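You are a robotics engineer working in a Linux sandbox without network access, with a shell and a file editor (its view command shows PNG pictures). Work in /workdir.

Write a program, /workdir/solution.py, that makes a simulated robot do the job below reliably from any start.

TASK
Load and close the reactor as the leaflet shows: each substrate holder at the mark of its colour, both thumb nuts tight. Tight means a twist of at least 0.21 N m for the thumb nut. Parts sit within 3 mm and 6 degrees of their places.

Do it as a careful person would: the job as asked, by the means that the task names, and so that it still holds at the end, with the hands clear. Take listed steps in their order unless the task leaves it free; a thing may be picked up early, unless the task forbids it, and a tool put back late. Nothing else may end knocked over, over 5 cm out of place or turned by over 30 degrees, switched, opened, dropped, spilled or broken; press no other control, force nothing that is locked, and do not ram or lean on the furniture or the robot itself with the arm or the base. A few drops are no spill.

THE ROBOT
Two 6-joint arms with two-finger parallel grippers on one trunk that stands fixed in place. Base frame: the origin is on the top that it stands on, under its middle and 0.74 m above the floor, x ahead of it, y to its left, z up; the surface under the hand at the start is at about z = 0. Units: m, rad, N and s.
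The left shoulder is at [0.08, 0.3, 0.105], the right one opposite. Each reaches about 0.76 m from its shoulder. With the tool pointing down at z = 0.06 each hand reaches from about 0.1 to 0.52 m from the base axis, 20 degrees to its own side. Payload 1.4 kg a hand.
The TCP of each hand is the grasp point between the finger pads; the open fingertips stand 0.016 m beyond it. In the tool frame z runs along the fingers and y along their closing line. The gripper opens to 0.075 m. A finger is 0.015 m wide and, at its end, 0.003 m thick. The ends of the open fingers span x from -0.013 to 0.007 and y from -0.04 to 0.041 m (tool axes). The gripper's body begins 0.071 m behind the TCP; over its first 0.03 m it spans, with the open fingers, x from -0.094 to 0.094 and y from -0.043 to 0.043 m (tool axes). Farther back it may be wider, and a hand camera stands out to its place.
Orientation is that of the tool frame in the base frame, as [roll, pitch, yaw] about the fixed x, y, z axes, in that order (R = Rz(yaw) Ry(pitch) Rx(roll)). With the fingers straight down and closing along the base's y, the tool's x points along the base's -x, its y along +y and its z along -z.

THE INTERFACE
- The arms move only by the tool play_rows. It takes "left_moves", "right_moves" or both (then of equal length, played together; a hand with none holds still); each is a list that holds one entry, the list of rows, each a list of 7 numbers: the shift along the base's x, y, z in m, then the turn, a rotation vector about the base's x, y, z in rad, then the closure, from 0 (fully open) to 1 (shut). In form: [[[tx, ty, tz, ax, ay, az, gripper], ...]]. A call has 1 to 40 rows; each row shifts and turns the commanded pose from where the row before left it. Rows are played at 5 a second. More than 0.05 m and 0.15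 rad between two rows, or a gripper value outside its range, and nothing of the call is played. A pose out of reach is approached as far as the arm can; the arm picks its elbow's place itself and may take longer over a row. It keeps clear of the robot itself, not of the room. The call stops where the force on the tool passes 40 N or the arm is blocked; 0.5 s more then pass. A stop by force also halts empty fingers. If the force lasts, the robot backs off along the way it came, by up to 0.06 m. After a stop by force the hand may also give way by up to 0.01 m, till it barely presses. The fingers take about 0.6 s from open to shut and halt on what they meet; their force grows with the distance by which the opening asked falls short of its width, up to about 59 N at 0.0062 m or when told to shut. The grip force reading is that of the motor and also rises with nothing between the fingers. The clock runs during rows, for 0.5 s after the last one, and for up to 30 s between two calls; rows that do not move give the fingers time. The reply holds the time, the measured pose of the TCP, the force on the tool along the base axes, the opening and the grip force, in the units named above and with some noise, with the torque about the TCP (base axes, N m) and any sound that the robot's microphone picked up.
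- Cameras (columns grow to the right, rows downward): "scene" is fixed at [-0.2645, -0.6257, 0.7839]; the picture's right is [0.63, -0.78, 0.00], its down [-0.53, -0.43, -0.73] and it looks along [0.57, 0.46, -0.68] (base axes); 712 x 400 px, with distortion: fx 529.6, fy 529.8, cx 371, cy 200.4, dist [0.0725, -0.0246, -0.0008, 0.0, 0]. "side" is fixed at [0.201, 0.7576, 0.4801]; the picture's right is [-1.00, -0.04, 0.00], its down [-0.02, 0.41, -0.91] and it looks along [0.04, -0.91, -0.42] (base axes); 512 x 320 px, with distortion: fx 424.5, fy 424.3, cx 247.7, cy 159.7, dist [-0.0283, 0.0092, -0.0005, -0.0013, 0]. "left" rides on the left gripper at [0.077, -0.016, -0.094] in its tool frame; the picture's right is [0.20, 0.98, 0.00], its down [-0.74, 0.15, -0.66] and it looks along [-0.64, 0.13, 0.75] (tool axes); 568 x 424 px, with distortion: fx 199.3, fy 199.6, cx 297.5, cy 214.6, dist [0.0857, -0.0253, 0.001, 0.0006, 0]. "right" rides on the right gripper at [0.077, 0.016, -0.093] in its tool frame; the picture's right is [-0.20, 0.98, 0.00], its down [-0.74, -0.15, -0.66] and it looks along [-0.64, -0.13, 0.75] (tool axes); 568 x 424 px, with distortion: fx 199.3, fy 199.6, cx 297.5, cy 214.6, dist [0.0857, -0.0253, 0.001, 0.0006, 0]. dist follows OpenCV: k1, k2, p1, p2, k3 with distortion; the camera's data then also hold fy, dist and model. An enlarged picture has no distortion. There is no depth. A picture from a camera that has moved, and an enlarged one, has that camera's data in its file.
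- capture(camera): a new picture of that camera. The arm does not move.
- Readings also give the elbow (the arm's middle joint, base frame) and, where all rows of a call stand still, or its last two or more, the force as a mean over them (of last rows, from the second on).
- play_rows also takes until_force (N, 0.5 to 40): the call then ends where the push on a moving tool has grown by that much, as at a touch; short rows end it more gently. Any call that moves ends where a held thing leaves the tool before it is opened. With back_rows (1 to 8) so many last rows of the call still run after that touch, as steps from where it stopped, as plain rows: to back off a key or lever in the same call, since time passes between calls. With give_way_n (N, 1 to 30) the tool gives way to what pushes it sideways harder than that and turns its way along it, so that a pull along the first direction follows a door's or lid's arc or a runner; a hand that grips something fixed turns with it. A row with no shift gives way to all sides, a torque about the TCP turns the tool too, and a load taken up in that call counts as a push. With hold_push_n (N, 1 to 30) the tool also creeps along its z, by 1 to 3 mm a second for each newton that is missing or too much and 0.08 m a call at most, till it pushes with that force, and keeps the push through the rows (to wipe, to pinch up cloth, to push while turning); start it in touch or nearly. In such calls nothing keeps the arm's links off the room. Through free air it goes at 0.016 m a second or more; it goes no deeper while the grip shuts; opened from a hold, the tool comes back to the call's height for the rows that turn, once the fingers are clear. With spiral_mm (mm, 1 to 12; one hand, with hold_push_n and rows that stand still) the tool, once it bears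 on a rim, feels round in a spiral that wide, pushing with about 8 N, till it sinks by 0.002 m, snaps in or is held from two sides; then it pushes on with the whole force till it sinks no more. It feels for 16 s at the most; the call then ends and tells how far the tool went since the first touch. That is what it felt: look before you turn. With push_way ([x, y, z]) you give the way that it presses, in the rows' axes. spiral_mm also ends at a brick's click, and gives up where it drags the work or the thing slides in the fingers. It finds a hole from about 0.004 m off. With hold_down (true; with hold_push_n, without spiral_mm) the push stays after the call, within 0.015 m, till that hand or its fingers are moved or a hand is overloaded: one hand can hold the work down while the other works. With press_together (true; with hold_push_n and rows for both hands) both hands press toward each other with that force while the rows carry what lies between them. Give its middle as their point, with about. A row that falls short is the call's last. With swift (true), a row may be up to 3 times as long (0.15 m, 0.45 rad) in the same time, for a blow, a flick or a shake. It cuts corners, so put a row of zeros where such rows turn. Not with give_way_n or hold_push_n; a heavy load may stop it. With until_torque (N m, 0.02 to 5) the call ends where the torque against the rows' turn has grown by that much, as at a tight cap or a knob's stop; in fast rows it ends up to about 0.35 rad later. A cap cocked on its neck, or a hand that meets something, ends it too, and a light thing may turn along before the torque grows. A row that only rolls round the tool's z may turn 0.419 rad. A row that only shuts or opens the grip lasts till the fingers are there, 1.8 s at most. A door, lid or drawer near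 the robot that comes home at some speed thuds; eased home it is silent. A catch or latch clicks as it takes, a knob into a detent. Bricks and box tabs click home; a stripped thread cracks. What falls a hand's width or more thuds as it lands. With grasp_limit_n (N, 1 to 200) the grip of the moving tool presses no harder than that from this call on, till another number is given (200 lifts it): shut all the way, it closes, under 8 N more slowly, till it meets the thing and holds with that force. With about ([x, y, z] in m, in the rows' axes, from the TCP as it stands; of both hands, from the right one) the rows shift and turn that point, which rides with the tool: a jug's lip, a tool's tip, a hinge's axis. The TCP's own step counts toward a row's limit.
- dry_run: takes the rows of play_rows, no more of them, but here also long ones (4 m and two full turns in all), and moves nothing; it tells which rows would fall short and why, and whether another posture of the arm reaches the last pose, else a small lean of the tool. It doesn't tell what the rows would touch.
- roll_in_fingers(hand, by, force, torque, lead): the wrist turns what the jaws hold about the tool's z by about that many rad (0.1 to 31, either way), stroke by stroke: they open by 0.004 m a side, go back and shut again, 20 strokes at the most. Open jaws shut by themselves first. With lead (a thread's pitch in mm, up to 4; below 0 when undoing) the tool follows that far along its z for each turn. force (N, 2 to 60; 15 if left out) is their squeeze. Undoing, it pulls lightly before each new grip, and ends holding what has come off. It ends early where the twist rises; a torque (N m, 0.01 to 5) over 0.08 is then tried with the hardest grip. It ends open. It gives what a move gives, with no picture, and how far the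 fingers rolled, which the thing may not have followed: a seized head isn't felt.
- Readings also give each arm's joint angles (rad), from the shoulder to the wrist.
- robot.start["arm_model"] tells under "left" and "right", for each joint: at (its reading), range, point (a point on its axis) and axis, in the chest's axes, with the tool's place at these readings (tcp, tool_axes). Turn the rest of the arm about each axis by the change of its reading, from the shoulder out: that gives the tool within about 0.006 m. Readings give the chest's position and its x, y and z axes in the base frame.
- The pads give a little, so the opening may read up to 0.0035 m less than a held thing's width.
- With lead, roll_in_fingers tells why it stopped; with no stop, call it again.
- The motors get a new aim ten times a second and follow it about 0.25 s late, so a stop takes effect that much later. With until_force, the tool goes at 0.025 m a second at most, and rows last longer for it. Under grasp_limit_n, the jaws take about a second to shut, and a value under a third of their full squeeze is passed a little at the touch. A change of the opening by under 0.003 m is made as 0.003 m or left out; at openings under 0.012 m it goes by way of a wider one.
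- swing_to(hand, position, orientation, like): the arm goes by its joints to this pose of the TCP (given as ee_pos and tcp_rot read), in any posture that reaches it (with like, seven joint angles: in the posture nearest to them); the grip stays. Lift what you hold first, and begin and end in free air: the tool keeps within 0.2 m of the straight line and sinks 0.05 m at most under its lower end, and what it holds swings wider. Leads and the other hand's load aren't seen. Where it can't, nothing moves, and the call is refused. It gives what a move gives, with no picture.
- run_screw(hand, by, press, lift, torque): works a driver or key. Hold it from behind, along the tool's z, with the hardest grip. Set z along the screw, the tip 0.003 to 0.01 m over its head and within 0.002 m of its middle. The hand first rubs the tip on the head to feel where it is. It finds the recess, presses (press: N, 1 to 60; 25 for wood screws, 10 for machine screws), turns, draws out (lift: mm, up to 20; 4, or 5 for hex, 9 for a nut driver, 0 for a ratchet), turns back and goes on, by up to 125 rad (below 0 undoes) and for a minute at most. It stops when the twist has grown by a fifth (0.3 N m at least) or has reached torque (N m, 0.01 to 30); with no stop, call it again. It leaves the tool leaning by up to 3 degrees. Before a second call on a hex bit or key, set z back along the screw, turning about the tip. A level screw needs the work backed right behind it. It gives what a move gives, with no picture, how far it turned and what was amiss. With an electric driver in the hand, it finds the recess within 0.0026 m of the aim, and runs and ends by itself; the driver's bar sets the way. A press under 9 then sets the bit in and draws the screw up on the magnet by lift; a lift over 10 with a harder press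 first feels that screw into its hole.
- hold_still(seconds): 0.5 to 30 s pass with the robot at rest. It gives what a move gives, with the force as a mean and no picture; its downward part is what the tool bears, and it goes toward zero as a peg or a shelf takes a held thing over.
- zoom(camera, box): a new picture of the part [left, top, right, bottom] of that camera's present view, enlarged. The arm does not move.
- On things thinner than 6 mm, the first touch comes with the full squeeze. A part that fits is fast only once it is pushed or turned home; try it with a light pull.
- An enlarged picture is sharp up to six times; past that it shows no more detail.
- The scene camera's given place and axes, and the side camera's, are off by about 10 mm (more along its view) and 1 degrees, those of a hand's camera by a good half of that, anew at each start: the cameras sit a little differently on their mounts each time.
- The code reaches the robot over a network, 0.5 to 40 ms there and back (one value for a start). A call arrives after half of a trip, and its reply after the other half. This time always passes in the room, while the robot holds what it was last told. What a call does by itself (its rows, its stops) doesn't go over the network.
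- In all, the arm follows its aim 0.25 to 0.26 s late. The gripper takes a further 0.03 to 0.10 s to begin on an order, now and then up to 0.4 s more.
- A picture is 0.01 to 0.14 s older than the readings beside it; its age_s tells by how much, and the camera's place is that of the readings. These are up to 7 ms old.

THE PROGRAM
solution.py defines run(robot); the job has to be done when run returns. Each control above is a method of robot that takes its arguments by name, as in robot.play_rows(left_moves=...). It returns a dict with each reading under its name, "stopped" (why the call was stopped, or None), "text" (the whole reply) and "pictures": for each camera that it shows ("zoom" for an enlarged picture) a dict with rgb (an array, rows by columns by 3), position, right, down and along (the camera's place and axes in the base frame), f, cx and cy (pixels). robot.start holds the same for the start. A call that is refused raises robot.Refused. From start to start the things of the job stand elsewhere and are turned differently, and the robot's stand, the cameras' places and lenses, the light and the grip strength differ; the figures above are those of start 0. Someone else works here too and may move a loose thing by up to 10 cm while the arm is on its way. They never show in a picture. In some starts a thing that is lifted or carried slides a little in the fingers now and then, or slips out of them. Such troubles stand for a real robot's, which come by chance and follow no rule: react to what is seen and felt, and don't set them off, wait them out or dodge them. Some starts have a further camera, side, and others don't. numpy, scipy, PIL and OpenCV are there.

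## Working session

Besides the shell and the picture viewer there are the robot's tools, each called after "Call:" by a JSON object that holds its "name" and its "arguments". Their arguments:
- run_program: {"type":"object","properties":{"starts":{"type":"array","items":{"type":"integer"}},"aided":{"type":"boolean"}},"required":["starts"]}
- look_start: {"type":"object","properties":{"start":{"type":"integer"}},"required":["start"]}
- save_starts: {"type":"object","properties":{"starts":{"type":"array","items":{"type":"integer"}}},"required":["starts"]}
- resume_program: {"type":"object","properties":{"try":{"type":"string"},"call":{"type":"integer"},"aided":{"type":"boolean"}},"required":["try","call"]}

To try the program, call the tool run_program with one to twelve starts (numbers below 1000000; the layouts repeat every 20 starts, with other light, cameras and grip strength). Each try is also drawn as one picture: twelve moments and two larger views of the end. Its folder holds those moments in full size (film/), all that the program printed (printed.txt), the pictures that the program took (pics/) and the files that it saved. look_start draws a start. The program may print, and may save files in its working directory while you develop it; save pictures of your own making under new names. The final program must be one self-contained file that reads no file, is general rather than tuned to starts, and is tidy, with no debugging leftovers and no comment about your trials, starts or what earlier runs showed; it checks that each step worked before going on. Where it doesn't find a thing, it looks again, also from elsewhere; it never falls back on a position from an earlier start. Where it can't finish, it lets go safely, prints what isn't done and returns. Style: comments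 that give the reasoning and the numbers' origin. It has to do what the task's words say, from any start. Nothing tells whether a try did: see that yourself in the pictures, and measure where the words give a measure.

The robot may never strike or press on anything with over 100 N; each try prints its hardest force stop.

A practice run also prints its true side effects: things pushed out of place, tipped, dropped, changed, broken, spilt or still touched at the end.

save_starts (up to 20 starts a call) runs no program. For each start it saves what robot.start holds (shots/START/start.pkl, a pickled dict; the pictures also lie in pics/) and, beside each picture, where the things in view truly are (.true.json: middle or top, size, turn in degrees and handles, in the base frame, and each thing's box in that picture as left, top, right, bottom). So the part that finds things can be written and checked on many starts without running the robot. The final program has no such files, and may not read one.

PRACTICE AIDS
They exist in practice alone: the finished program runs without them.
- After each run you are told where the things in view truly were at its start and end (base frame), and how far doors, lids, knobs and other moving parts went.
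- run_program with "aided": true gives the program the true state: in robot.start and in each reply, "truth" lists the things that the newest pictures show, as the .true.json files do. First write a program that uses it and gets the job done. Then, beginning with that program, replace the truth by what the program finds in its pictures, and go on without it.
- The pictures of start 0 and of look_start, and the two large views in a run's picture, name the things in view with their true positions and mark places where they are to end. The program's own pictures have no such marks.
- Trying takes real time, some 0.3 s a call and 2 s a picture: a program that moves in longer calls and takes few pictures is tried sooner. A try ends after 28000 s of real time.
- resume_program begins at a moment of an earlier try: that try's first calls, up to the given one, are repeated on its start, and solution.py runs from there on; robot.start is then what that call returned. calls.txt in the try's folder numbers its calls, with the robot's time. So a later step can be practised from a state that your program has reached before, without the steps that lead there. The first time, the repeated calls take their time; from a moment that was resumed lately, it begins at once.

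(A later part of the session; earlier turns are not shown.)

```bash
cd /workdir && cat src/50_see.py src/55_recognise.py src/60_survey.py
```

```text
# ---------------------------------------------------------------------------------------------
# Finding things in a picture
# ---------------------------------------------------------------------------------------------

COARSE_TO_FINE = [12 * MM, 12 * MM, 8 * MM, 5 * MM, 3 * MM, 2 * MM, 1 * MM, 0.7 * MM, 0.4 * MM]
# Hue range (degrees) and least saturation of the paints on the marks and caps.
PAINTS = {'blue': (200, 245, 0.4), 'orange': (5, 32, 0.62), 'green': (105, 160, 0.38)}


def refit(views, body, loose, reach, others, good, across=np.eye(3)):
    """Fit the body where it is thought to be and, unless the views bear that out well, also from
    places around, along the first two axes of across. Returns the support of the best pose, in which the body is left."""
    expected, best = body.frame, (-1.0, None)
    reaches = [step for step in COARSE_TO_FINE if step <= reach]
    for offset in np.vstack([np.zeros(3), Shape.ring(0.8 * reach, 0, 0, 6) @ across.T]):
        body.frame = shifted(expected, offset)
        fit(views, [body], {body: loose}, reaches, others)
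        shares, lengths = np.array([support(view, body, others) for view in views]).T
        step = step_between(expected, body.frame)
        share = shares @ lengths / max(lengths.sum(), 30) * (step @ loose @ step < 30)
        best = max(best, (share, body.frame), key=lambda found: found[0])
        if best[0] > good:
            break
    share, body.frame = best
    return share


def paint_masks(rgb):
    hue, saturation, value = cv2.split(cv2.cvtColor(cv2.blur(rgb, (3, 3)).astype(np.float32), cv2.COLOR_RGB2HSV))
    return {colour: (hue > low) & (hue < high) & (saturation > least) & (value > 45)
            for colour, (low, high, least) in PAINTS.items()}


def block_guesses(view):
    """Poses of the block that would put two of its marks on painted spots in the view."""
    spots = []
    for colour, mask in paint_masks(view.rgb).items():
        _, _, stats, middles = cv2.connectedComponentsWithStats(mask.astype(np.uint8))
        for area, pixel in zip(stats[1:, cv2.CC_STAT_AREA], middles[1:]):
            place = view.on_level(pixel, BLOCK_TOP)
            if 80 < area / (view.pixels_per_metre(place) * MM) ** 2 < 1500:  # a mark has 310 mm2 on top
                spots.append((colour, place))
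    guesses = []
    for (first, a), (second, b), (third, c) in itertools.permutations(spots, 3):
        length, crooked = norm(c - a) / (BORES[2] - BORES[0]), norm((a + c) / 2 - b)
        if len({first, second, third}) == 3 and 0.7 < length < 1.4 and crooked < 10 * MM:
            turn = rot(UP * heading(c - a))
            middle = view.at + ((a + b + c) / 3 - view.at) / length
            guesses.append(pose(turn, middle - turn @ [0, MARK_Y, BLOCK_TOP]))
    return guesses


def find_block(view, expected=(), others=()):
    """The block as the view shows it, with the covariance of its pose; or None."""
    best, best_share = None, 0.6
    for frame in list(expected) + block_guesses(view):
        block = Body(BLOCK, frame)
        block.covariance = fit([view], [block], {block: leeway(0.02, 0.1)}, COARSE_TO_FINE,
                               [view.hand, *others])[block]
        share, length = support(view, block, [view.hand, *others])
        if share > best_share and length > 500:
            best, best_share = block, share
    dbg('block share', best_share)  #DBG
    return best


def mark_colours(view, block):
    """For each bore, the share of its mark that shows each of the paints (3 x 3)."""
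    patch = np.array(list(itertools.product((-9, -3, 3, 9), (-2, 2), (0,)))) * MM + [0, MARK_Y, BLOCK_TOP]
    pixels = np.array([view.project(apply(block.frame, patch + x * EX)) for x in BORES])
    masks = paint_masks(view.rgb)
    return np.stack([view.sample(pixels, masks[colour].astype(np.float32)).mean(1) for colour in COLOURS], 1)


# ---------------------------------------------------------------------------------------------
# Recognising loose parts
# ---------------------------------------------------------------------------------------------

# Logarithms of red and of blue over green, less those of the table. Shadows and a camera's
# colour cast both drop out of these.
TINTS = (('table', 0, 0), ('board', 0.33, -0.11), ('grey', 0.13, 0.07), ('grey', 0.09, 0.2),
         ('yellow', 0.33, -0.7), ('yellow', 0.14, -0.3), ('blue', -0.13, 0.5), ('green', -0.34, -0.25),
         ('orange', 0.67, -0.29))
KINDS_BY_TINT = {**{colour: [HOLDER] for colour in COLOURS}, 'yellow': [NUT],
                 'grey': [LID, LINER, SPRING, NUT]}  # glare can bleach the brass
CAP = 22 * MM  # from a holder's middle to that of its coloured cap
UPRIGHT, TIPPED = (0, 180), (90, 28, 152)  # the angles at which parts come to rest


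def chroma(rgb):
    levels = np.log(cv2.blur(rgb, (3, 3)).astype(np.float32) + 4)
    return levels[..., [0, 2]] - levels[..., 1:2]


def table_colours(view, block):
    """Samples of the table's colour as this camera renders it, from a ring around the block."""
    ring = apply(block.frame, Shape.ring(1, 0, 0, 60) * [0.17, 0.09, 0])
    shown = view.contains(ring) & ~block.hides(view.at, ring, 3 * MM) & ~view.hand.hides(view.at, ring, 3 * MM)
    return list(view.sample(view.project(ring)[None], chroma(view.rgb))[0, shown])


def sort_pixels(view):
    """Give the view, for each tint, a mask of the pixels whose colour is nearest to it. The outline
    of the bare table and boards then counts as an edge: a shaded wall differs from them in tint only."""
    colours = (chroma(view.rgb) - view.table)[:, :, None]
    nearest = np.linalg.norm(colours - [tint[1:] for tint in TINTS], axis=-1).argmin(-1)
    nearest[(view.rgb[..., 0] > 235) & (colours[..., 0, 0] > 0.35)] = -1  # orange, its red cut off by glare
    green = view.rgb[..., 1]
    nearest[(nearest == 0) & (green < 0.4 * np.median(np.append(green[nearest == 0], 0)))] = 2  # black steel mirrors the table
    names, free = np.array([tint[0] for tint in TINTS]), ~silhouette(view, [view.hand], 2 * MM)
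    view.masks = {name: (names == name)[nearest] & free for name in names}
    view.bare = cv2.medianBlur((view.masks['table'] | view.masks['board']).astype(np.uint8), 5)
    view.light = np.dstack([view.light, cv2.GaussianBlur(view.bare * np.float32(60 ** 2), (0, 0), 1.0)])
    return view


def silhouette(view, bodies, grow=0.0):
    mask = np.zeros(view.rgb.shape[:2], np.uint8)
    for body in bodies:
        for solid in body.shape.solids:
            corners = apply(body.frame, solid.corners)
            if ((corners - view.at) @ view.frame[:3, 2]).min() > MM:
                hull = cv2.convexHull(view.project(corners).round().astype(np.int32))
                cv2.fillConvexPoly(mask, hull, 1)
                cv2.polylines(mask, [hull], True, 1, 1 + int(2 * grow * view.pixels_per_metre(corners.mean(0))))
    return mask > 0


def is_bare(view, part):
    """Whether the view shows bare ground in the part's place."""
    return view.bare[silhouette(view, [part])].mean() > 0.65


def depth_in(mask):
    """Each pixel's distance from the mask's outline."""
    return cv2.distanceTransform(mask.astype(np.uint8), cv2.DIST_L2, cv2.DIST_MASK_PRECISE)


def spots_in(view, known):
    """The widest places of the tinted patches that the known bodies do not account for. For each:
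    its tint, the kinds of part that are about as wide, and its middle."""
    free = ~silhouette(view, known, 2 * MM)
    scale = view.focal / view.at[2] * max(-view.frame[2, 2], 0.4)  # pixels per metre, roughly
    for tint, kinds in KINDS_BY_TINT.items():
        mask = view.masks[tint] & free
        _, labels, stats, _ = cv2.connectedComponentsWithStats((~mask).astype(np.uint8), connectivity=4)
        depths = depth_in(mask | (stats[:, cv2.CC_STAT_AREA] < (0.028 * scale) ** 2)[labels])  # holes filled
        peaks = np.argwhere((depths == cv2.dilate(depths, np.ones((5, 5)))) & (depths > 3.5 * MM * scale))
        untaken = np.ones_like(mask, np.uint8)
        for peak in sorted(map(tuple, peaks.tolist()), key=lambda peak: -depths[peak]):
            if untaken[peak]:
                cv2.circle(untaken, peak[::-1], int(min(1.4 * depths[peak], 1000)), 0, -1)
                labels = cv2.connectedComponents((depths > 0.75 * depths[peak]).astype(np.uint8))[1]
                ridge = np.argwhere(labels == labels[peak])[:, ::-1]
                near = np.linalg.norm(ridge - peak[::-1], axis=1) < 1.5 * depths[peak]
                middle = view.on_level(ridge[near].mean(0), 23 * MM)  # about the height of a part's middle
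                width = 2 * depths[peak] / view.pixels_per_metre(middle)
                fitting = [kind for kind in kinds if 0.4 < width / kind.width < 1.45]
                if fitting:
                    yield tint, fitting, middle


def resting_parts(kind, eye, point, level, tips):
    """Parts on the level, tipped by the angles (degrees) in all directions, with their middle
    (a holder's cap) on the line of sight through the point."""
    for tip in tips:
        if tip % 90 == 0 or kind.half < kind.width / 2:  # only a flat part can lean on an edge
            for bearing in np.linspace(0, 2 * math.pi, 1 + round(15 * math.sin(tip * DEG)), endpoint=False):
                turn = rot(UP * bearing) @ rot(EY * tip * DEG)
                offset = turn[:, 2] * CAP * (kind is HOLDER)
                height = level - (kind.shape.corners @ turn[2]).min() + offset[2]
                yield Part(kind, pose(turn, eye + (point - eye) * (eye[2] - height) / (eye - point)[2] - offset))


def stands_out(view, part, tint):
    """Whether the part is set off from what is around it, as no drawing in the leaflet is."""
    rim = silhouette(view, [part], 5 * MM) & ~silhouette(view, [part], 2 * MM)
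    return sum(mask[rim].mean() for name, mask in view.masks.items() if name not in (tint, 'grey')) > 0.35


def likeliest(view, guesses, tilt, others, best=None):
    """Of the parts guessed, the one that best explains the view's edges once it is fitted."""
    loose = leeway([8 * MM, 8 * MM, 4 * MM], [tilt, tilt, 0.4])
    dots = np.vstack([part.dots[::5] for part in guesses])
    others = [view.hand] + [body for body in others if body.hides(view.at, dots, 0.01).any()]
    for part in guesses:
        height = part.at[2]
        fit([view], [part], {part: loose}, np.array([5, 3, 2, 1]) * part.kind.width / 36, others)
        if support(view, part, others, 1.2 * MM)[0] > 0.55:
            fit([view], [part], {part: loose}, COARSE_TO_FINE[5:], others)
            part.support, length = support(view, part, others)
            # More edges borne out count for more, or a liner would do as well without its mouth.
            part.evidence = (part.support - 0.6 - tilt / 8) * length
            shown = view.contains(part.dots) & ~view.hand.hides(view.at, part.dots, 0)
            if part.support > 0.68 and shown.mean() > 0.8 and abs(part.at[2] - height) < 0.012:
                best = max(best or part, part, key=lambda part: part.evidence)
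    return best


def recognise(view, kinds, point, level, others):
    """The part of one of the kinds that the view shows near the point, however it lies; or None."""
    def guesses(points, tips):
        return [part for kind, point in itertools.product(kinds, points)
                for part in resting_parts(kind, view.at, point, level, tips)]

    best = likeliest(view, guesses(np.vstack([point, point + Shape.ring(6 * MM, 0, 0, 5)]), UPRIGHT), 0.01, others)
    for points, enough in (([point], 0.95), (point + Shape.ring(4 * MM, 0, 0, 3), 0.8)):
        if not best or best.support < enough:
            best = likeliest(view, guesses(points, TIPPED), 0.2, others, best)
    if best:
        best = likeliest(view, [Part(best.kind, best.frame @ FLIP)], 0.05, others, best)
    return best


def edge_maps(view, known):
    """For eight directions, how distinct an edge runs past each pixel, other than those of known bodies."""
    unexplained = (~silhouette(view, [view.hand], 2 * MM)).astype(np.uint8)
    for body in known:
        for pixel in view.project(apply(body.frame, body.edges_in(view, known)[0])).round().astype(int).tolist():
            cv2.circle(unexplained, pixel, round(2.5 * MM * view.pixels_per_metre(body.at)), 0, -1)
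    right, down = (cv2.Sobel(view.light, -1, *order, scale=1 / 8) / (2 * np.sqrt(view.light.mean(2, keepdims=True) + 25))
                   for order in ((1, 0), (0, 1)))
    slopes = np.array([np.linalg.norm(right * math.cos(angle) + down * math.sin(angle), axis=2)
                       for angle in np.arange(8) * math.pi / 8])
    steepest = slopes.max(0)
    ridge = steepest > 0.75 * cv2.dilate(steepest, np.ones((5, 5)))
    slopes = np.maximum(slopes - 2 * np.roll(slopes, 4, axis=0) - 2 * np.median(steepest), 0) * ridge * unexplained
    return np.array([cv2.dilate(slope / (slope + 3), np.ones((3, 3))) for slope in slopes])


def sweep(view, maps, part, shifts):
    """Give the part that one of the shifts with which it meets the most edges. Returns their share."""
    points, directions, weights = part.edges_in(view)
    points = apply(part.frame, points)
    normals = view.edge_normals(points, directions @ part.frame[:3, :3].T)[1]
    ways = np.round(np.arctan2(normals[:, 1], normals[:, 0]) * 8 / math.pi).astype(int) % 8
    pixels = np.clip(view.project(points + shifts[:, None]).round(), 0, view.size - 1).astype(int)
    shares = maps[ways, pixels[..., 1], pixels[..., 0]] @ weights / (weights.sum() + 1)
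    shares *= np.minimum(view.contains(part.dots + shifts[:, None]).mean(1), view.contains(part.dots).mean()) > 0.7
    part.frame = shifted(part.frame, shifts[shares.argmax()])
    return shares.max()


# Heights (mm) of the bar's middle, and its slopes: on the ground or its strips of wood,
# on top of the block, and propped up on something.
BAR_RESTS = ([(height, 0) for height in (4, 13, 24, 60, 94, 119)] + [(94, -14), (94, 14), (104, -8), (104, 8)]
             + [(7 + 1.9 * abs(slope), slope) for slope in range(-42, 43, 6) if slope])


def bar_guesses(view, known):
    """Lay the bar against each long straight edge in the view; returns it in the poses that fit best."""
    maps, guesses = edge_maps(view, known), []
    edges = cv2.Canny(cv2.GaussianBlur(view.rgb, (0, 0), 1.0), 15, 30) * (maps.max(0) > 0.3)
    least = int(0.07 * view.pixels_per_metre(view.on_level(view.size / 2, 0)))
    lines = cv2.HoughLinesP(edges, 1, DEG / 4, least // 2, minLineLength=least, maxLineGap=least // 5)
    lines = [] if lines is None else sorted(lines.reshape(-1, 2, 2), key=lambda ends: -norm(ends[1] - ends[0]))
    for ends, (height, slope), side in itertools.product(lines[:30], BAR_RESTS, (-1, 1)):
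        a, b = view.on_level(ends, height * MM + BAR.half)
        toward = view.at - (a + b) / 2
        along = unit(unit(b - a) + math.tan(slope * DEG) * toward / toward[2])
        across = unit(np.cross(UP, along))
        bar = Part(BAR, pose(np.c_[along, across, np.cross(along, across)], (a + b) / 2)
                   @ pose(at=(0, side * BAR.width / 2, -BAR.half)))
        guesses.append((sweep(view, maps, bar, np.outer(np.arange(-0.08, 0.08, 3 * MM), along)), bar))
    guesses = [guess for guess in sorted(guesses, key=lambda guess: -guess[0])[:60] if not guess[1].is_buried(known)]
    dbg('bar lines', len(lines), np.array([share for share, _ in guesses[:6]]))  #DBG
    view.guesses = guesses  #DBG
    return [bar for share, bar in guesses[:8] if share > max(0.58, 0.85 * guesses[0][0])]


# ---------------------------------------------------------------------------------------------
# The workplace: what is known of it, and how it is surveyed
# ---------------------------------------------------------------------------------------------

# The part of the table that the arms reach, in cells of 1 cm.
CELL = 0.01
GRID = np.stack(np.meshgrid(np.arange(0, 0.8, CELL), np.arange(-0.85, 0.85, CELL), [0.0], indexing='ij'),
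                -1)[:, :, 0]
CLUTTER = 0.13  # the hands start over the things, at about this height
STEEPEST = 2.8  # the slope of the standing leaflet


def cells(points):
    """The grid's indices for the points."""
    indices = ((points - GRID[0, 0])[:, :2] / CELL).round().astype(int)
    return tuple(np.clip(indices, 0, np.array(GRID.shape[:2]) - 1).T)


def square(half, count):
    """A level grid of count by count points around the origin."""
    ticks = np.linspace(-half, half, count)
    return np.array(list(itertools.product(ticks, ticks, [0])))


def disc(middle, radius):
    return middle + np.vstack([Shape.ring(r * radius, 0, 0, 12) for r in (0.5, 1)])


def standing_flat(block):
    return Body(BLOCK, pose(rot(UP * heading(block.frame[:3, 0])), block.at * [1, 1, 0]))


class Workplace:
    def __init__(self, robot):
        self.robot = robot
        self.arms = [Arm(robot, 'left'), Arm(robot, 'right')]
        self.block, self.colours = None, None
        self.boards, self.parts, self.surveyed = [], [], False
        self.lost_at = np.array([0.3, 0, 0])  # where to begin looking for a part
        self.sought_in_vain = collections.Counter()
        self.failed_picks = []  # tool poses
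        # Heights of what is not known by its shape. Until the table has been seen, anything may
        # stand under the hands and, rising steeply as the leaflet does, behind them.
        self.heaps = np.clip(STEEPEST * (GRID[..., 0] - 0.44), CLUTTER, 0.28)

    def other(self, arm):
        return self.arms[1 - self.arms.index(arm)]

    def arm_near(self, point):
        return self.arms[0 if point[1] > 0 else 1]

    def bodies(self, without=()):
        held = [arm.held for arm in self.arms]
        return [body for body in [self.block] + self.boards + self.parts
                if body and body not in held and body not in without]

    def room(self, arm, without=(), alone=False):
        """The arm's surroundings; if alone, as they will be once the other arm is parked."""
        other = self.other(arm)
        cloud = [(GRID + self.heaps[..., None] * UP)[self.heaps > 0]]
        cloud += [apply(body.frame, body.shape.skin) for body in self.bodies(without)]
        if other.held:
            cloud.append(apply(other.tool @ other.grip, other.held.shape.skin))
        return Room(arm, np.vstack(cloud), *other.balls(PARKED if alone else other.joints))

    def park(self, arm):
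        if not arm.parked:
            self.room(arm).go_to_first([PARKED])

    def fit_fingers(self, arm, views):
        """Find how the camera sits on the hand, from the fingers in its pictures."""
        hand = Body(arm.hand().shape, np.eye(4))
        for view in views:
            view.frame = arm.nominal_mount
        fit(views, [hand], {hand: leeway(0.01, 0.01)}, COARSE_TO_FINE + [0.5 * MM])
        dbg('fingers', [support(view, hand) for view in views], step_between(np.eye(4), hand.frame) * 1e3)  #DBG
        arm.mount = inverse(hand.frame) @ arm.nominal_mount

    def solve_errors(self, sightings):
        """The arms' errors and the block's place that best explain the sightings: tuples of an
        arm, its joints, the block in its camera's frame, and that pose's covariance.
        Returns each sighting's misfit in standard deviations."""
        prior = np.concatenate([Arm.ERROR_SPREAD, Arm.ERROR_SPREAD, [1, 1, 10]]) ** -2.0
        unmodelled = np.linalg.inv(leeway(0.7 * MM, 0.004))
        for tolerance in (100, 100, 30, 10, 5, 5):
            matrix = np.diag(prior)
            vector = -prior * np.concatenate([arm.errors for arm in self.arms] + [np.zeros(3)])
            misfits = []
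            for arm, joints, seen, covariance in sightings:
                camera = arm.tool_at(joints) @ arm.mount
                rates = arm.error_rates(joints)
                rates[:3] += np.cross(rates[3:].T, camera[:3, :3] @ seen[:3, 3]).T
                rows = np.zeros((6, 39))
                first = 18 * self.arms.index(arm)
                rows[:, first:first + 18] = rates
                rows[[0, 1, 5], [36, 37, 38]] = -1  # the block stands flat on the table
                miss = step_between(camera @ seen, self.block.frame)
                weight = np.linalg.inv(covariance + unmodelled)
                misfits.append(math.sqrt(miss @ weight @ miss))
                weight /= 1 + (misfits[-1] / tolerance) ** 2
                matrix += rows.T @ weight @ rows
                vector += rows.T @ weight @ miss
            step = np.linalg.solve(matrix, vector)
            for arm, change in zip(self.arms, step[:36].reshape(2, 18)):
                arm.errors = arm.errors + change
            self.block.frame = moved(self.block.frame, np.array([*step[36:38], 0, 0, 0, step[38]]))
        return np.array(misfits)

    def seek_block(self, arm):
        """Look over the table, from its middle outward, until the block shows."""
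        for y in (0.0, -0.2, 0.2, -0.1, 0.1, -0.35, 0.35, 0.0, -0.2):
            room, area = self.room(arm), disc(np.array([0.32, y, BLOCK_TOP]), 0.14)
            postures, _ = room.viewpoints(area, (0.28, 0.42), (15 * DEG, 55 * DEG))
            if len(postures):
                room.go_to_first(postures[np.abs(postures - arm.command).sum(1).argsort()])
                block = find_block(arm.look(area, 0.06))
                if block:
                    return standing_flat(block)
        raise Trouble('the reactor block is nowhere to be seen')

    def calibrate(self, views_each=11):
        """Learn the arms' errors by looking at the block in postures as unlike as possible."""
        sightings, paint = [], np.zeros((3, 3))
        self.block = None
        for arm in reversed(self.arms):
            self.park(self.other(arm))
            self.block = self.block or self.seek_block(arm)
            visited, finger_views, table, count = [arm.command], [], [], 0
            while count < views_each:
                if len(visited) > 2 * views_each:
                    raise Trouble(f'the {arm.name} camera does not make out the block')
                room = self.room(arm)
                postures, _ = room.viewpoints(self.block.corners, (0.2, 0.42), (5 * DEG, 58 * DEG))
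                novelty = np.linalg.norm((postures[:, None] - visited) * [2, 2, 2, 1, 1, 0.6], axis=2).min(1)
                room.go_to_first(postures[(0.15 * np.abs(postures - arm.command).max(1) - novelty).argsort()])
                visited.append(arm.command)
                if len(finger_views) < 4:
                    finger_views.append(arm.look(apply(arm.tool, [(0, 0.06, 0.016), (0, -0.06, 0.016),
                                                                  (-0.04, 0, -0.03)]), 0.02))
                    self.fit_fingers(arm, finger_views)
                view = arm.look(self.block.corners, 0.04 if count < 3 else 0.012)
                block = find_block(view, [self.block.frame])
                if block:
                    count += 1
                    dbg(arm.name, 'sighting off', step_between(self.block.frame, block.frame) * 1e3)  #DBG
                    paint += mark_colours(view, block)
                    table += table_colours(view, block)
                    sightings.append((arm, arm.joints, inverse(view.frame) @ block.frame, block.covariance))
                    misfits = self.solve_errors(sightings)
            arm.table = np.median(table, axis=0)
            dbg('table', arm.table * 100, len(table))  #DBG
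        dbg('misfits', misfits, 'paint', paint, [arm.errors * 1e3 for arm in self.arms], self.block.at)  #DBG
        if np.median(misfits) > 6:
            raise Trouble('the sightings of the block disagree')
        order = max(itertools.permutations(range(3)), key=lambda order: paint[range(3), order].sum())
        self.colours = [COLOURS[i] for i in order]

    def check_block(self):
        """Look at the block anew; if it has been moved, so has all that is in it."""
        arm, was = self.arm_near(self.block.at), self.block.frame
        fitted = [part for part in self.parts if part.place is not None]
        self.face(arm, self.block.corners, (0.25, 0.35), (20 * DEG, 45 * DEG), lambda sights: sights @ was[:3, 1])
        for _ in range(4):
            seen = find_block(arm.look(self.block.corners, 0.03), [self.block.frame], fitted)
            if seen and np.abs(seen.corners - self.block.corners)[:, :2].max() < 5 * MM:
                break
            self.block = standing_flat(seen) if seen else self.seek_block(arm)
        for part in fitted:
            part.frame = self.block.frame @ inverse(was) @ part.frame
        return arm

    def face(self, arm, points, distances, slants, cost, screens=()):
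        """Bring the arm's camera to where it sees the points past the screening bodies. Its
        direction from them is chosen by a cost among random ones, so that no two looks are alike."""
        busy = self.other(arm).held
        if not busy:
            self.park(self.other(arm))
        room = self.room(arm)
        # A hand that holds a part needs room to move, and is to be seen together with the block.
        postures, cameras = (room.viewpoints(np.vstack([points, self.block.corners]), distances, slants, 0.045)
                             if busy else room.viewpoints(points, distances, slants))
        eyes = cameras[:, :3, 3]
        costs = cost(unit(eyes - points.mean(0))) + 0.05 * np.abs(postures - arm.command).sum(1)
        order = costs.argsort()[:150]
        hidden = [sum(body.hides(eye, points, 2 * MM).mean() for body in screens) for eye in eyes[order]]
        arm.closure = 0.0
        room.go_to_first(postures[order[(costs[order] + hidden).argsort()]])
```

```bash
cd /workdir && cat src/65_stock.py src/68_plan.py
```

```text
# ---------------------------------------------------------------------------------------------
# Taking stock of the parts
# ---------------------------------------------------------------------------------------------

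# Middles of overlapping views that cover the table as far as the arms reach, in an order that
# keeps the ways short.
STATIONS = np.array([(x, y, 0.02) for x, y in (
    (0.26, 0.1), (0.43, 0.1), (0.43, 0.3), (0.26, 0.3), (0.26, 0.5), (0.42, 0.5),
    (0.42, -0.5), (0.26, -0.5), (0.26, -0.3), (0.42, -0.3), (0.43, -0.1), (0.26, -0.1))])
RISER = Shape(5).box(6, 31, 8, 20)


class Store(Workplace):
    def loose_parts(self, kind=None):
        return [part for part in self.parts if part.place is None and kind in (None, part.kind)]

    def levels(self, points, without=None):
        """The height of the ground under each point: the table, a board, the block or a fitted part."""
        on_table = np.asarray(points) * [1, 1, 0]
        return np.max([solid.top(apply(inverse(body.frame), on_table), body.frame[2, :3])
                       for body in self.bodies(without or self.loose_parts()) for solid in body.shape.solids], axis=0)

    @staticmethod
    def level_at(view, point):
        """The height of the ground around the point, judged by how much of it is wood."""
        pixels = view.project(disc(point, 0.05))[None]
        wood = view.sample(pixels, view.masks['board'].astype(np.uint8)).sum()
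        return BOARD_TOP * min(wood / max(view.sample(pixels, view.bare).sum(), 1), 1)

    def rest(self, part, eye):
        """A picture tells distance and tilt least well: let the part settle on the ground along the
        line of sight, unless it clearly lies on something else. The ground's edges are known to 5 mm."""
        points = apply(part.frame, part.shape.skin)
        tilts = (square(DEG, 13) * [7 if part.kind is BAR else 2, 2, 0]) @ rot(UP * heading(part.frame[:3, 0])).T
        heights = points[:, 2] + np.cross(tilts[:, None], points - part.at)[..., 2]
        drops = min(((heights - self.levels(points + aside, [part])).min(1)
                     for aside in Shape.ring(5 * MM, 0, 0, 5)), key=lambda drops: abs(drops.max()))
        if abs(drops.max()) < 9 * MM:
            slide = (part.at - eye) * drops.max() / (eye - part.at)[2]
            part.frame = moved(part.frame, np.append(slide, tilts[drops.argmax()]))
        dbg('  drop', drops.max() * 1e3, tilts[drops.argmax()] / DEG)  #DBG

    def find_boards(self, views):
        fine = cv2.resize(GRID, None, fx=5, fy=5) + BOARD_TOP * UP
        wood = np.zeros(fine.shape[:2], np.uint8)
        for view in views:
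            mask = cv2.morphologyEx(view.masks['board'].astype(np.uint8), cv2.MORPH_OPEN, np.ones((7, 7)))
            wood |= view.sample(view.project(fine), mask) & view.contains(fine)
        self.boards = []
        for outline in cv2.findContours(wood, cv2.RETR_EXTERNAL, cv2.CHAIN_APPROX_SIMPLE)[0]:
            places = fine[outline[:, 0, 1], outline[:, 0, 0], :2] / MM
            middle, (length, width), degrees = cv2.minAreaRect(places.astype(np.float32))
            if min(length, width) > 100:
                self.boards.append(Body(Shape(5).box(length / 2, width / 2, 0, BOARD_TOP / MM),
                                        pose(rot(UP * degrees * DEG), np.append(middle, 0) * MM)))
        for bar in self.loose_parts(BAR):
            under = pose(rot(UP * heading(bar.frame[:3, 0])), bar.at * [1, 1, 0])
            self.boards += [Body(RISER, under @ pose(at=side * 0.06 * EX)) for side in (-1, 1)]

    def carve_heaps(self, views):
        """Nothing stands as high as a line of sight that reaches the bare table or a board."""
        ceiling = self.heaps.copy()
        for view in views:
            bare = cv2.erode(view.bare, np.ones((9, 9)))
            for height in np.arange(0, 0.16, CELL):
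                points = GRID + height * UP
                clear = view.contains(points) & (view.sample(view.project(points), bare) > 0)
                ceiling[clear] = np.minimum(ceiling[clear], height)
        for body in self.bodies():  # these are kept clear of by their shapes
            ceiling[cells(apply(body.frame, body.shape.skin))] = 0
        ceiling = cv2.morphologyEx(ceiling, cv2.MORPH_OPEN, np.ones((3, 3)))
        self.heaps = np.minimum(ceiling, STEEPEST * CELL * depth_in(ceiling > 0))
        feet = GRID[..., 0] < 0.145  # here are only the flat plates that the arms stand on
        self.heaps[feet] = np.minimum(self.heaps[feet], 0.02)

    def forget(self, part):
        self.parts.remove(part)
        self.lost_at = part.at

    def forget_gone(self, view, middle, radius):
        """Forget the loose parts around the middle in whose places bare ground shows. Returns them."""
        gone = [part for part in self.loose_parts() if norm(part.at - middle) < radius
                and view.contains(part.corners).all() and is_bare(view, part)]
        for part in gone:
            self.forget(part)
        dbg('gone', [(part.name, part.at) for part in gone]) if gone else None  #DBG
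        return gone

    def comb(self, view, station, kind):
        """Lay a part of the kind on the ground all round the station, in every way; returns it in the
        poses that fit best. That finds one whose tint does not set it off, as on the block."""
        maps, guesses = edge_maps(view, self.bodies(self.boards)), []
        for middle in station * [1, 1, 0] + square(0.12, 5):
            shifts = square(0.029, 30)
            shifts[:, 2] = self.levels(middle + shifts)
            shifts = shifts[self.heaps[cells(middle + shifts)] < 0.04]  # not among the leaflet's drawings
            if len(shifts):
                parts = resting_parts(kind, middle + UP, middle, 0, UPRIGHT + TIPPED)
                guesses.append(max(((sweep(view, maps, part, shifts), part) for part in parts), key=lambda guess: guess[0]))
        guesses.sort(key=lambda guess: -guess[0])
        dbg('comb', kind.name, np.array([share for share, _ in guesses[:6]]))  #DBG
        view.guesses = guesses  #DBG
        return [part for share, part in guesses[:3] if share > max(0.35, 0.8 * guesses[0][0])]

    def make_out(self, view, part, others):
        """The part as the view shows it, at or near where it is thought to be; or None."""
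        guesses = [Part(part.kind, shifted(part.frame, UP * rise * MM)) for rise in (0, -5, 5, -10, 10)]
        if part.kind is BAR:
            return likeliest(view, guesses + bar_guesses(view, others), 0.1, others)
        point = part.at + CAP * part.axis * (part.kind is HOLDER)
        afresh = recognise(view, [part.kind], point, self.levels([point])[0], others)
        return likeliest(view, guesses, 0.1, others, afresh)

    def confirm(self, arm, guesses, colour=None):
        """Put the first of the guessed parts on the list that an enlarged picture bears out."""
        known = self.bodies(self.boards)
        for guess in guesses:
            view = sort_pixels(arm.look(guess.corners, 0.03))
            part = self.make_out(view, guess, known)
            keep('confirm', (guess.kind.name, guess.frame, part and part.frame))  #DBG
            dbg('confirm', guess.name, guess.at * 1e3, part and (part.support, part.is_buried(known), is_bare(view, part)))  #DBG
            if not part or part.support < 0.75 or part.is_buried(known) or is_bare(view, part):
                continue
            if all(angle_between(part.at - view.at, twin.at - view.at) > 3 * DEG
                   for twin in self.parts if twin.kind is part.kind):
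                part.colour = colour
                dbg('found', part.name, part.at * 1e3, part.axis, part.support)  #DBG
                self.parts.append(part)
                return

    def take_stock(self, station, slant=0.0):
        """Look down on the station and bring the list of parts up to date. Returns the view."""
        arm, area = self.arm_near(station), disc(station, 0.15)
        self.face(arm, area, (0.26, 0.36), (0, slant + 25 * DEG), lambda sights: abs(np.arccos(sights[:, 2]) - slant))
        view = sort_pixels(arm.look(area, 0.01))
        keep('overview', station)  #DBG
        self.forget_gone(view, station, 0.18)
        if self.lacking()[BAR, None]:
            self.confirm(arm, bar_guesses(view, self.bodies(self.boards))[:2])
        for tint, kinds, middle in spots_in(view, self.bodies(self.boards)):
            beyond = view.on_level(view.project(middle[None]), 0)
            if middle[0] < 0.11 or any(part.hides(view.at, beyond, 3 * MM)[0] for part in self.parts):
                continue
            close, level = sort_pixels(arm.look(middle[None], 0.065)), self.level_at(view, middle)
            part = recognise(close, kinds, middle, level, self.bodies(self.boards))
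            keep('spot', (tint, [kind.name for kind in kinds], middle, level))  #DBG
            if part and stands_out(close, part, tint):
                part.colour = tint if part.kind is HOLDER else None
                dbg('found', part.name, part.at * 1e3, part.axis, part.support)  #DBG
                self.parts.append(part)
                drop = part.corners[:, 2].min() - level
                part.frame = shifted(part.frame, (drop < 7 * MM) * drop * (part.at - view.at) / (view.at - part.at)[2])
        for kind, colour in self.lacking() - self.sought_in_vain:
            if self.surveyed and kind is not BAR:
                self.confirm(arm, self.comb(view, station, kind), colour)
        return view

    def survey(self):
        views = [self.take_stock(station) for station in STATIONS]
        self.find_boards(views)
        self.carve_heaps(views)
        self.surveyed = True
        self.search()

    def colour_for(self, kind, x):
        return self.colours[BORES.index(x)] if kind is HOLDER else None

    def lacking(self):
        needed = collections.Counter((kind, self.colour_for(kind, x)) for kind, x in LEAFLET)
        return needed - collections.Counter((part.kind, part.colour) for part in self.parts)

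    def search(self):
        """Look for the lacking parts, outward from where one was last missed; then once more, aslant.
        What is not found may be hidden by other parts, and is left until it is needed."""
        near = np.clip(self.lost_at, STATIONS.min(0) - [0.04, 0.08, 0], STATIONS.max(0) + [0.04, 0.08, 0])
        stations = [near] + sorted(STATIONS, key=lambda station: norm(station - near))
        for slant, station in itertools.product((0, 30 * DEG), stations):
            if self.lacking() - self.sought_in_vain:
                self.carve_heaps([self.take_stock(station + CHANCE.uniform(-0.03, 0.03, 3) * [1, 1, 0], slant)])
        self.sought_in_vain = self.lacking()

    def inspect(self, part):
        """Make sure how the part lies. That shows best from close by, at 45 degrees to its axis."""
        arm, others = self.arm_near(part.at), self.bodies(self.boards + [part])

        def askew(sights):
            return np.abs(np.arccos(np.abs(sights @ part.axis)) - 45 * DEG)

        for _ in range(3):
            self.face(arm, part.corners, (0.15, 0.32), (10 * DEG, 55 * DEG), askew, others)
            view = sort_pixels(arm.look(part.corners, 0.025))
            keep('inspect', (part.kind.name, part.frame, self.levels([part.at])[0]))  #DBG
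            seen = self.make_out(view, part, others)
            if seen:
                part.frame = seen.frame
                self.rest(part, view.at)
                dbg('inspected', part.name, part.at * 1e3, part.axis, seen.support)  #DBG
                if askew(unit(view.at - part.at)) < 25 * DEG:
                    return
        if not seen:
            self.forget(part)
            raise Trouble(f'the {part.name} is not where it was')


# ---------------------------------------------------------------------------------------------
# Planning how to hold a part
# ---------------------------------------------------------------------------------------------

ROOM_TO_PICK = 16 * MM  # by how much the fingers stand wider than the part
ROOM_TO_LET_GO = 7 * MM
LEANS = np.arange(-115, 116, 5) * DEG
REGRIP = 4.0  # the cost of setting a part down and taking it anew


def grasp(kind, lean, middle=0.0):
    """The tool's pose in a part's frame, leant about the fingers' closing line. The part's axis
    runs through the middle (tool x) of the pads' stretch that touches it. That stretch lies at the
    part's end, for between a holder's ends there is glass."""
    tool = pose(rot(EY * (math.pi + lean))) @ pose(at=(-middle, 0, max(kind.bite / 2, 5 * MM) - FINGERTIP))
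    _, back, front, _, _ = FINGER[-1]
    lowest = apply(tool, [(back * MM, 0, FINGERTIP), (front * MM, 0, FINGERTIP)])[:, 2].min()
    return shifted(tool, UP * (kind.half - kind.bite - lowest))


def around(frame, kind):
    """The frames that a part could as well have."""
    return np.vstack([frame @ end @ turns_about(2, np.zeros(3), kind.turns) for end in kind.ends])


def awkwardness(room, tools, opening, stroke=0.015, thinning=1):
    """The cost of each tool pose: infinite where the hand does not fit, or cannot rise by stroke."""
    arm, costs = room.arm, np.full(tools.shape[:-2], math.inf)
    downward = tools[..., 2, 2] < -0.3
    tools = tools[downward]
    joints, raised = arm.joints_for(tools), arm.joints_for(pose(at=UP * stroke) @ tools)
    spare = np.minimum(arm.linkage.spare(joints), arm.linkage.spare(raised))
    wide, gap = np.zeros((2, len(tools)))
    good = (spare > 0.06) & (np.abs(joints[:, 5]) < arm.linkage.range[5, 1] - 0.27)  # room for a twist
    wide[good] = room.arm_gap(joints[good], with_fingers=False)
    good = wide > 4 * MM
    skin = hand_shape(opening).skin[::thinning]
    margins = np.clip(-0.1 * skin[:, 2], 0, 5 * MM)  # only the fingertips are guided by sight
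    good[good] = room.gap(spread(tools[good], skin), margins, horizon=2 * MM) > 0.8 * MM
    # Raised a little, the fingertips are clear of what the part stands on, and the gap that is
    # left is the one to its neighbours.
    gap[good] = room.gap(spread(tools[good], skin) + 10 * MM * UP, horizon=12 * MM)
    cost = (5 * MM / np.maximum(gap, MM)) ** 3 + (6 * MM / np.maximum(wide, MM)) ** 2 + (0.06 / spare) ** 2
    cost += (np.maximum(1.15 - raised[:, 2], 0) / 0.15) ** 2  # a stretched arm is clumsy and feels forces poorly
    cost += 2 * (1 + tools[:, 2, 2]) + 8 * tools[:, 2, 1] ** 2  # best from above, closing level
    costs[downward] = np.where(gap > 2.5 * MM, cost, math.inf)
    return costs


def seating_costs(room, kind, seat, holds):
    """The tool poses with which each hold could put the part home, and their costs."""
    tools = around(shifted(seat, 4 * MM * UP), kind) @ holds[..., None, :, :]
    costs = awkwardness(room, tools, kind.width + ROOM_TO_LET_GO, kind.entry - kind.seat + 2 * MM)
    if kind is NUT:  # it is turned on by one notch before it is let go
        costs = np.maximum(costs, np.roll(costs, 1, axis=-1))
    return tools, costs + (np.arccos(np.clip(-tools[..., 2, 2], -1, 1)) / (16 * DEG)) ** 2


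def settling_angle(kind, frame):
    """How far from the frame a part may be tilted when it is let go: under half of what topples it."""
    topples = math.atan2(kind.width / 2, kind.half)
    return 0.45 * (topples if abs(frame[2, 2]) > 0.5 else math.pi / 2 - topples) * (kind is not BAR) + 0.01


class Planner(Store):
    def seat(self, kind, x):
        """A part's frame when it is home, x along the block."""
        return self.block.frame @ pose(at=(x, 0, kind.seat + kind.half))

    def free_places(self, part, footprint, count):
        """Level places with room for the footprint, well apart; those on the way to the block first."""
        points = GRID[(np.abs(GRID[..., 0] - 0.33) < 0.16) & (np.abs(GRID[..., 1]) < 0.5)]
        cloud, covered = self.room(self.arms[0], [part]).tree.data, points + footprint[:, None]
        room = cKDTree(cloud[cloud[:, 2] > BOARD_TOP + MM, :2]).query(covered[..., :2])[0].min(0)
        levels = np.array([self.levels(each) for each in covered])
        detour = sum(np.linalg.norm(points - body.at, axis=1) for body in (part, self.block))
        merit = (1 + np.minimum(room, 0.055) - 0.1 * detour) * (np.ptp(levels, axis=0) == 0) * (room > 9 * MM)
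        places = []
        while merit.any() and len(places) < count:
            places.append(points[merit.argmax()] + levels[0, merit.argmax()] * UP)
            merit[np.linalg.norm(points - places[-1], axis=1) < 0.08] = 0
        return places

    def stopovers(self, part):
        """For each way to set the part down at a free place, the frames that it could as well have."""
        kind, ways, size = part.kind, [], part.shape.corners.max(0)
        headings = [rot(UP * angle) for angle in np.arange(0, 360, 30) * DEG]
        if kind is BAR:
            footprint = np.array(list(itertools.product(np.linspace(-1, 1, 13), (-1, 1), [0]))) * (size + 5 * MM)
            return [around(pose(turn, place + kind.half * UP), kind)
                    for turn in headings[:6] for place in self.free_places(part, footprint @ turn.T, 5)]
        for place in self.free_places(part, disc(np.zeros(3), norm(size) + 5 * MM), 9):
            ways.append(around(pose(at=place + kind.half * UP), kind)[::len(kind.turns) // 12])
            ways += [pose(turn @ rot(EY * math.pi / 2), place + kind.width / 2 * UP)
                     @ turns_about(2, np.zeros(3), np.array([0, math.pi])) for turn in headings]
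        return ways

    def plan(self, part, x):
        """The next move toward having the part home at x: the arm, its hold on the part, its opening,
        and where to set the part down, or None if it can go straight in. A part that lies on its side
        or its head, or that the fitting arm cannot reach, needs one to three such stopovers."""
        kind, rooms = part.kind, [self.room(arm, [part], alone=True) for arm in self.arms]
        holds = np.array([[end @ grasp(kind, lean) for lean in LEANS] for end in (np.eye(4), FLIP)])
        opening = kind.width + ROOM_TO_PICK
        # Costs are tabled by arm, by the end that is held, and by lean.
        tools = around(part.frame, kind) @ holds[:, :, None]
        picks, tight = (np.array([awkwardness(room, tools, kind.width + play) for room in rooms])
                        for play in (ROOM_TO_PICK, ROOM_TO_LET_GO))
        narrow = tight + 1.5 * REGRIP < picks
        picks[narrow] = tight[narrow] + 1.5 * REGRIP
        for failed in self.failed_picks:
            picks += REGRIP * np.exp(-(((tools - failed) / [0.6, 0.6, 0.6, 0.02]) ** 2).sum((-1, -2)))
        home = np.array([seating_costs(room, kind, self.seat(kind, x), holds)[1].min(-1) for room in rooms])
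        onward, ways = home[None], [None]
        if (picks.min(-1) + home).min() > picks.min() + home.min() + REGRIP:
            ways += self.stopovers(part)
            takes = np.array([[awkwardness(room, frames @ holds[:, :, None], opening, thinning=3).min(-1)
                               for room in rooms] for frames in ways[1:]]).reshape(-1, *home.shape)
            # Setting a part down tilted needs the tool pose of a neighbouring lean.
            tilts = np.abs(LEANS - LEANS[:, None]) / np.reshape(
                [settling_angle(kind, frames[0]) for frames in ways[1:]], (-1, 1, 1, 1, 1))
            puts = (takes[..., None, :] + np.where(tilts > 1, math.inf, 2 * tilts ** 2)).min(-1)
            for _ in range(3):
                later = (takes + onward.min(0)).min((1, 2, 3), keepdims=True)
                onward = np.vstack([home[None], puts + REGRIP + later])
        totals = picks + onward.min(0)[..., None]
        side, end, lean, turn = np.unravel_index(totals.argmin(), totals.shape)
        if totals.min() == math.inf:
            raise Trouble(f'there is no way to take the {part.name} to its place')
        way = ways[onward[:, side, end, lean].argmin()]
        dbg('plan', part.name, self.arms[side].name, 'cost', totals.min(), 'end', end, 'lean', LEANS[lean] / DEG, None if way is None else (way[0][:3, 3], way[0][:3, 2]))  #DBG
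        self.last_plan = totals.min(), end, LEANS[lean] / DEG  #DBG
        opening = kind.width + ROOM_TO_LET_GO if narrow[side, end, lean, turn] else opening
        return self.arms[side], inverse(part.frame) @ tools[end, lean, turn], opening, None if way is None else way[0]

    def landing(self, arm, frame):
        """The best tool pose for setting the held part down at the frame, as it is held now."""
        kind, most = arm.held.kind, settling_angle(arm.held.kind, frame)
        tilts = np.linspace(-1.3, 1.3, 11) * most  # the part may have pivoted since the plan was made
        frames = around(frame, kind) @ np.array([pose(rot(arm.grip[1, :3] * tilt)) for tilt in tilts])[:, None]
        lowest = spread(frames, kind.shape.corners)[..., 2].min(-1)
        frames[..., 2, 3] += apply(frame, kind.shape.corners)[:, 2].min() - lowest
        tools = frames @ inverse(arm.grip)
        costs = awkwardness(self.room(arm), pose(at=2 * MM * UP) @ tools, kind.width + ROOM_TO_PICK)
        costs += 2 * (tilts[:, None] / most) ** 2
        if costs.min() == math.inf:
            raise Trouble(f'the {arm.held.name} cannot be set down as it is held')
        return tools.reshape(-1, 4, 4)[costs.argmin()]
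```

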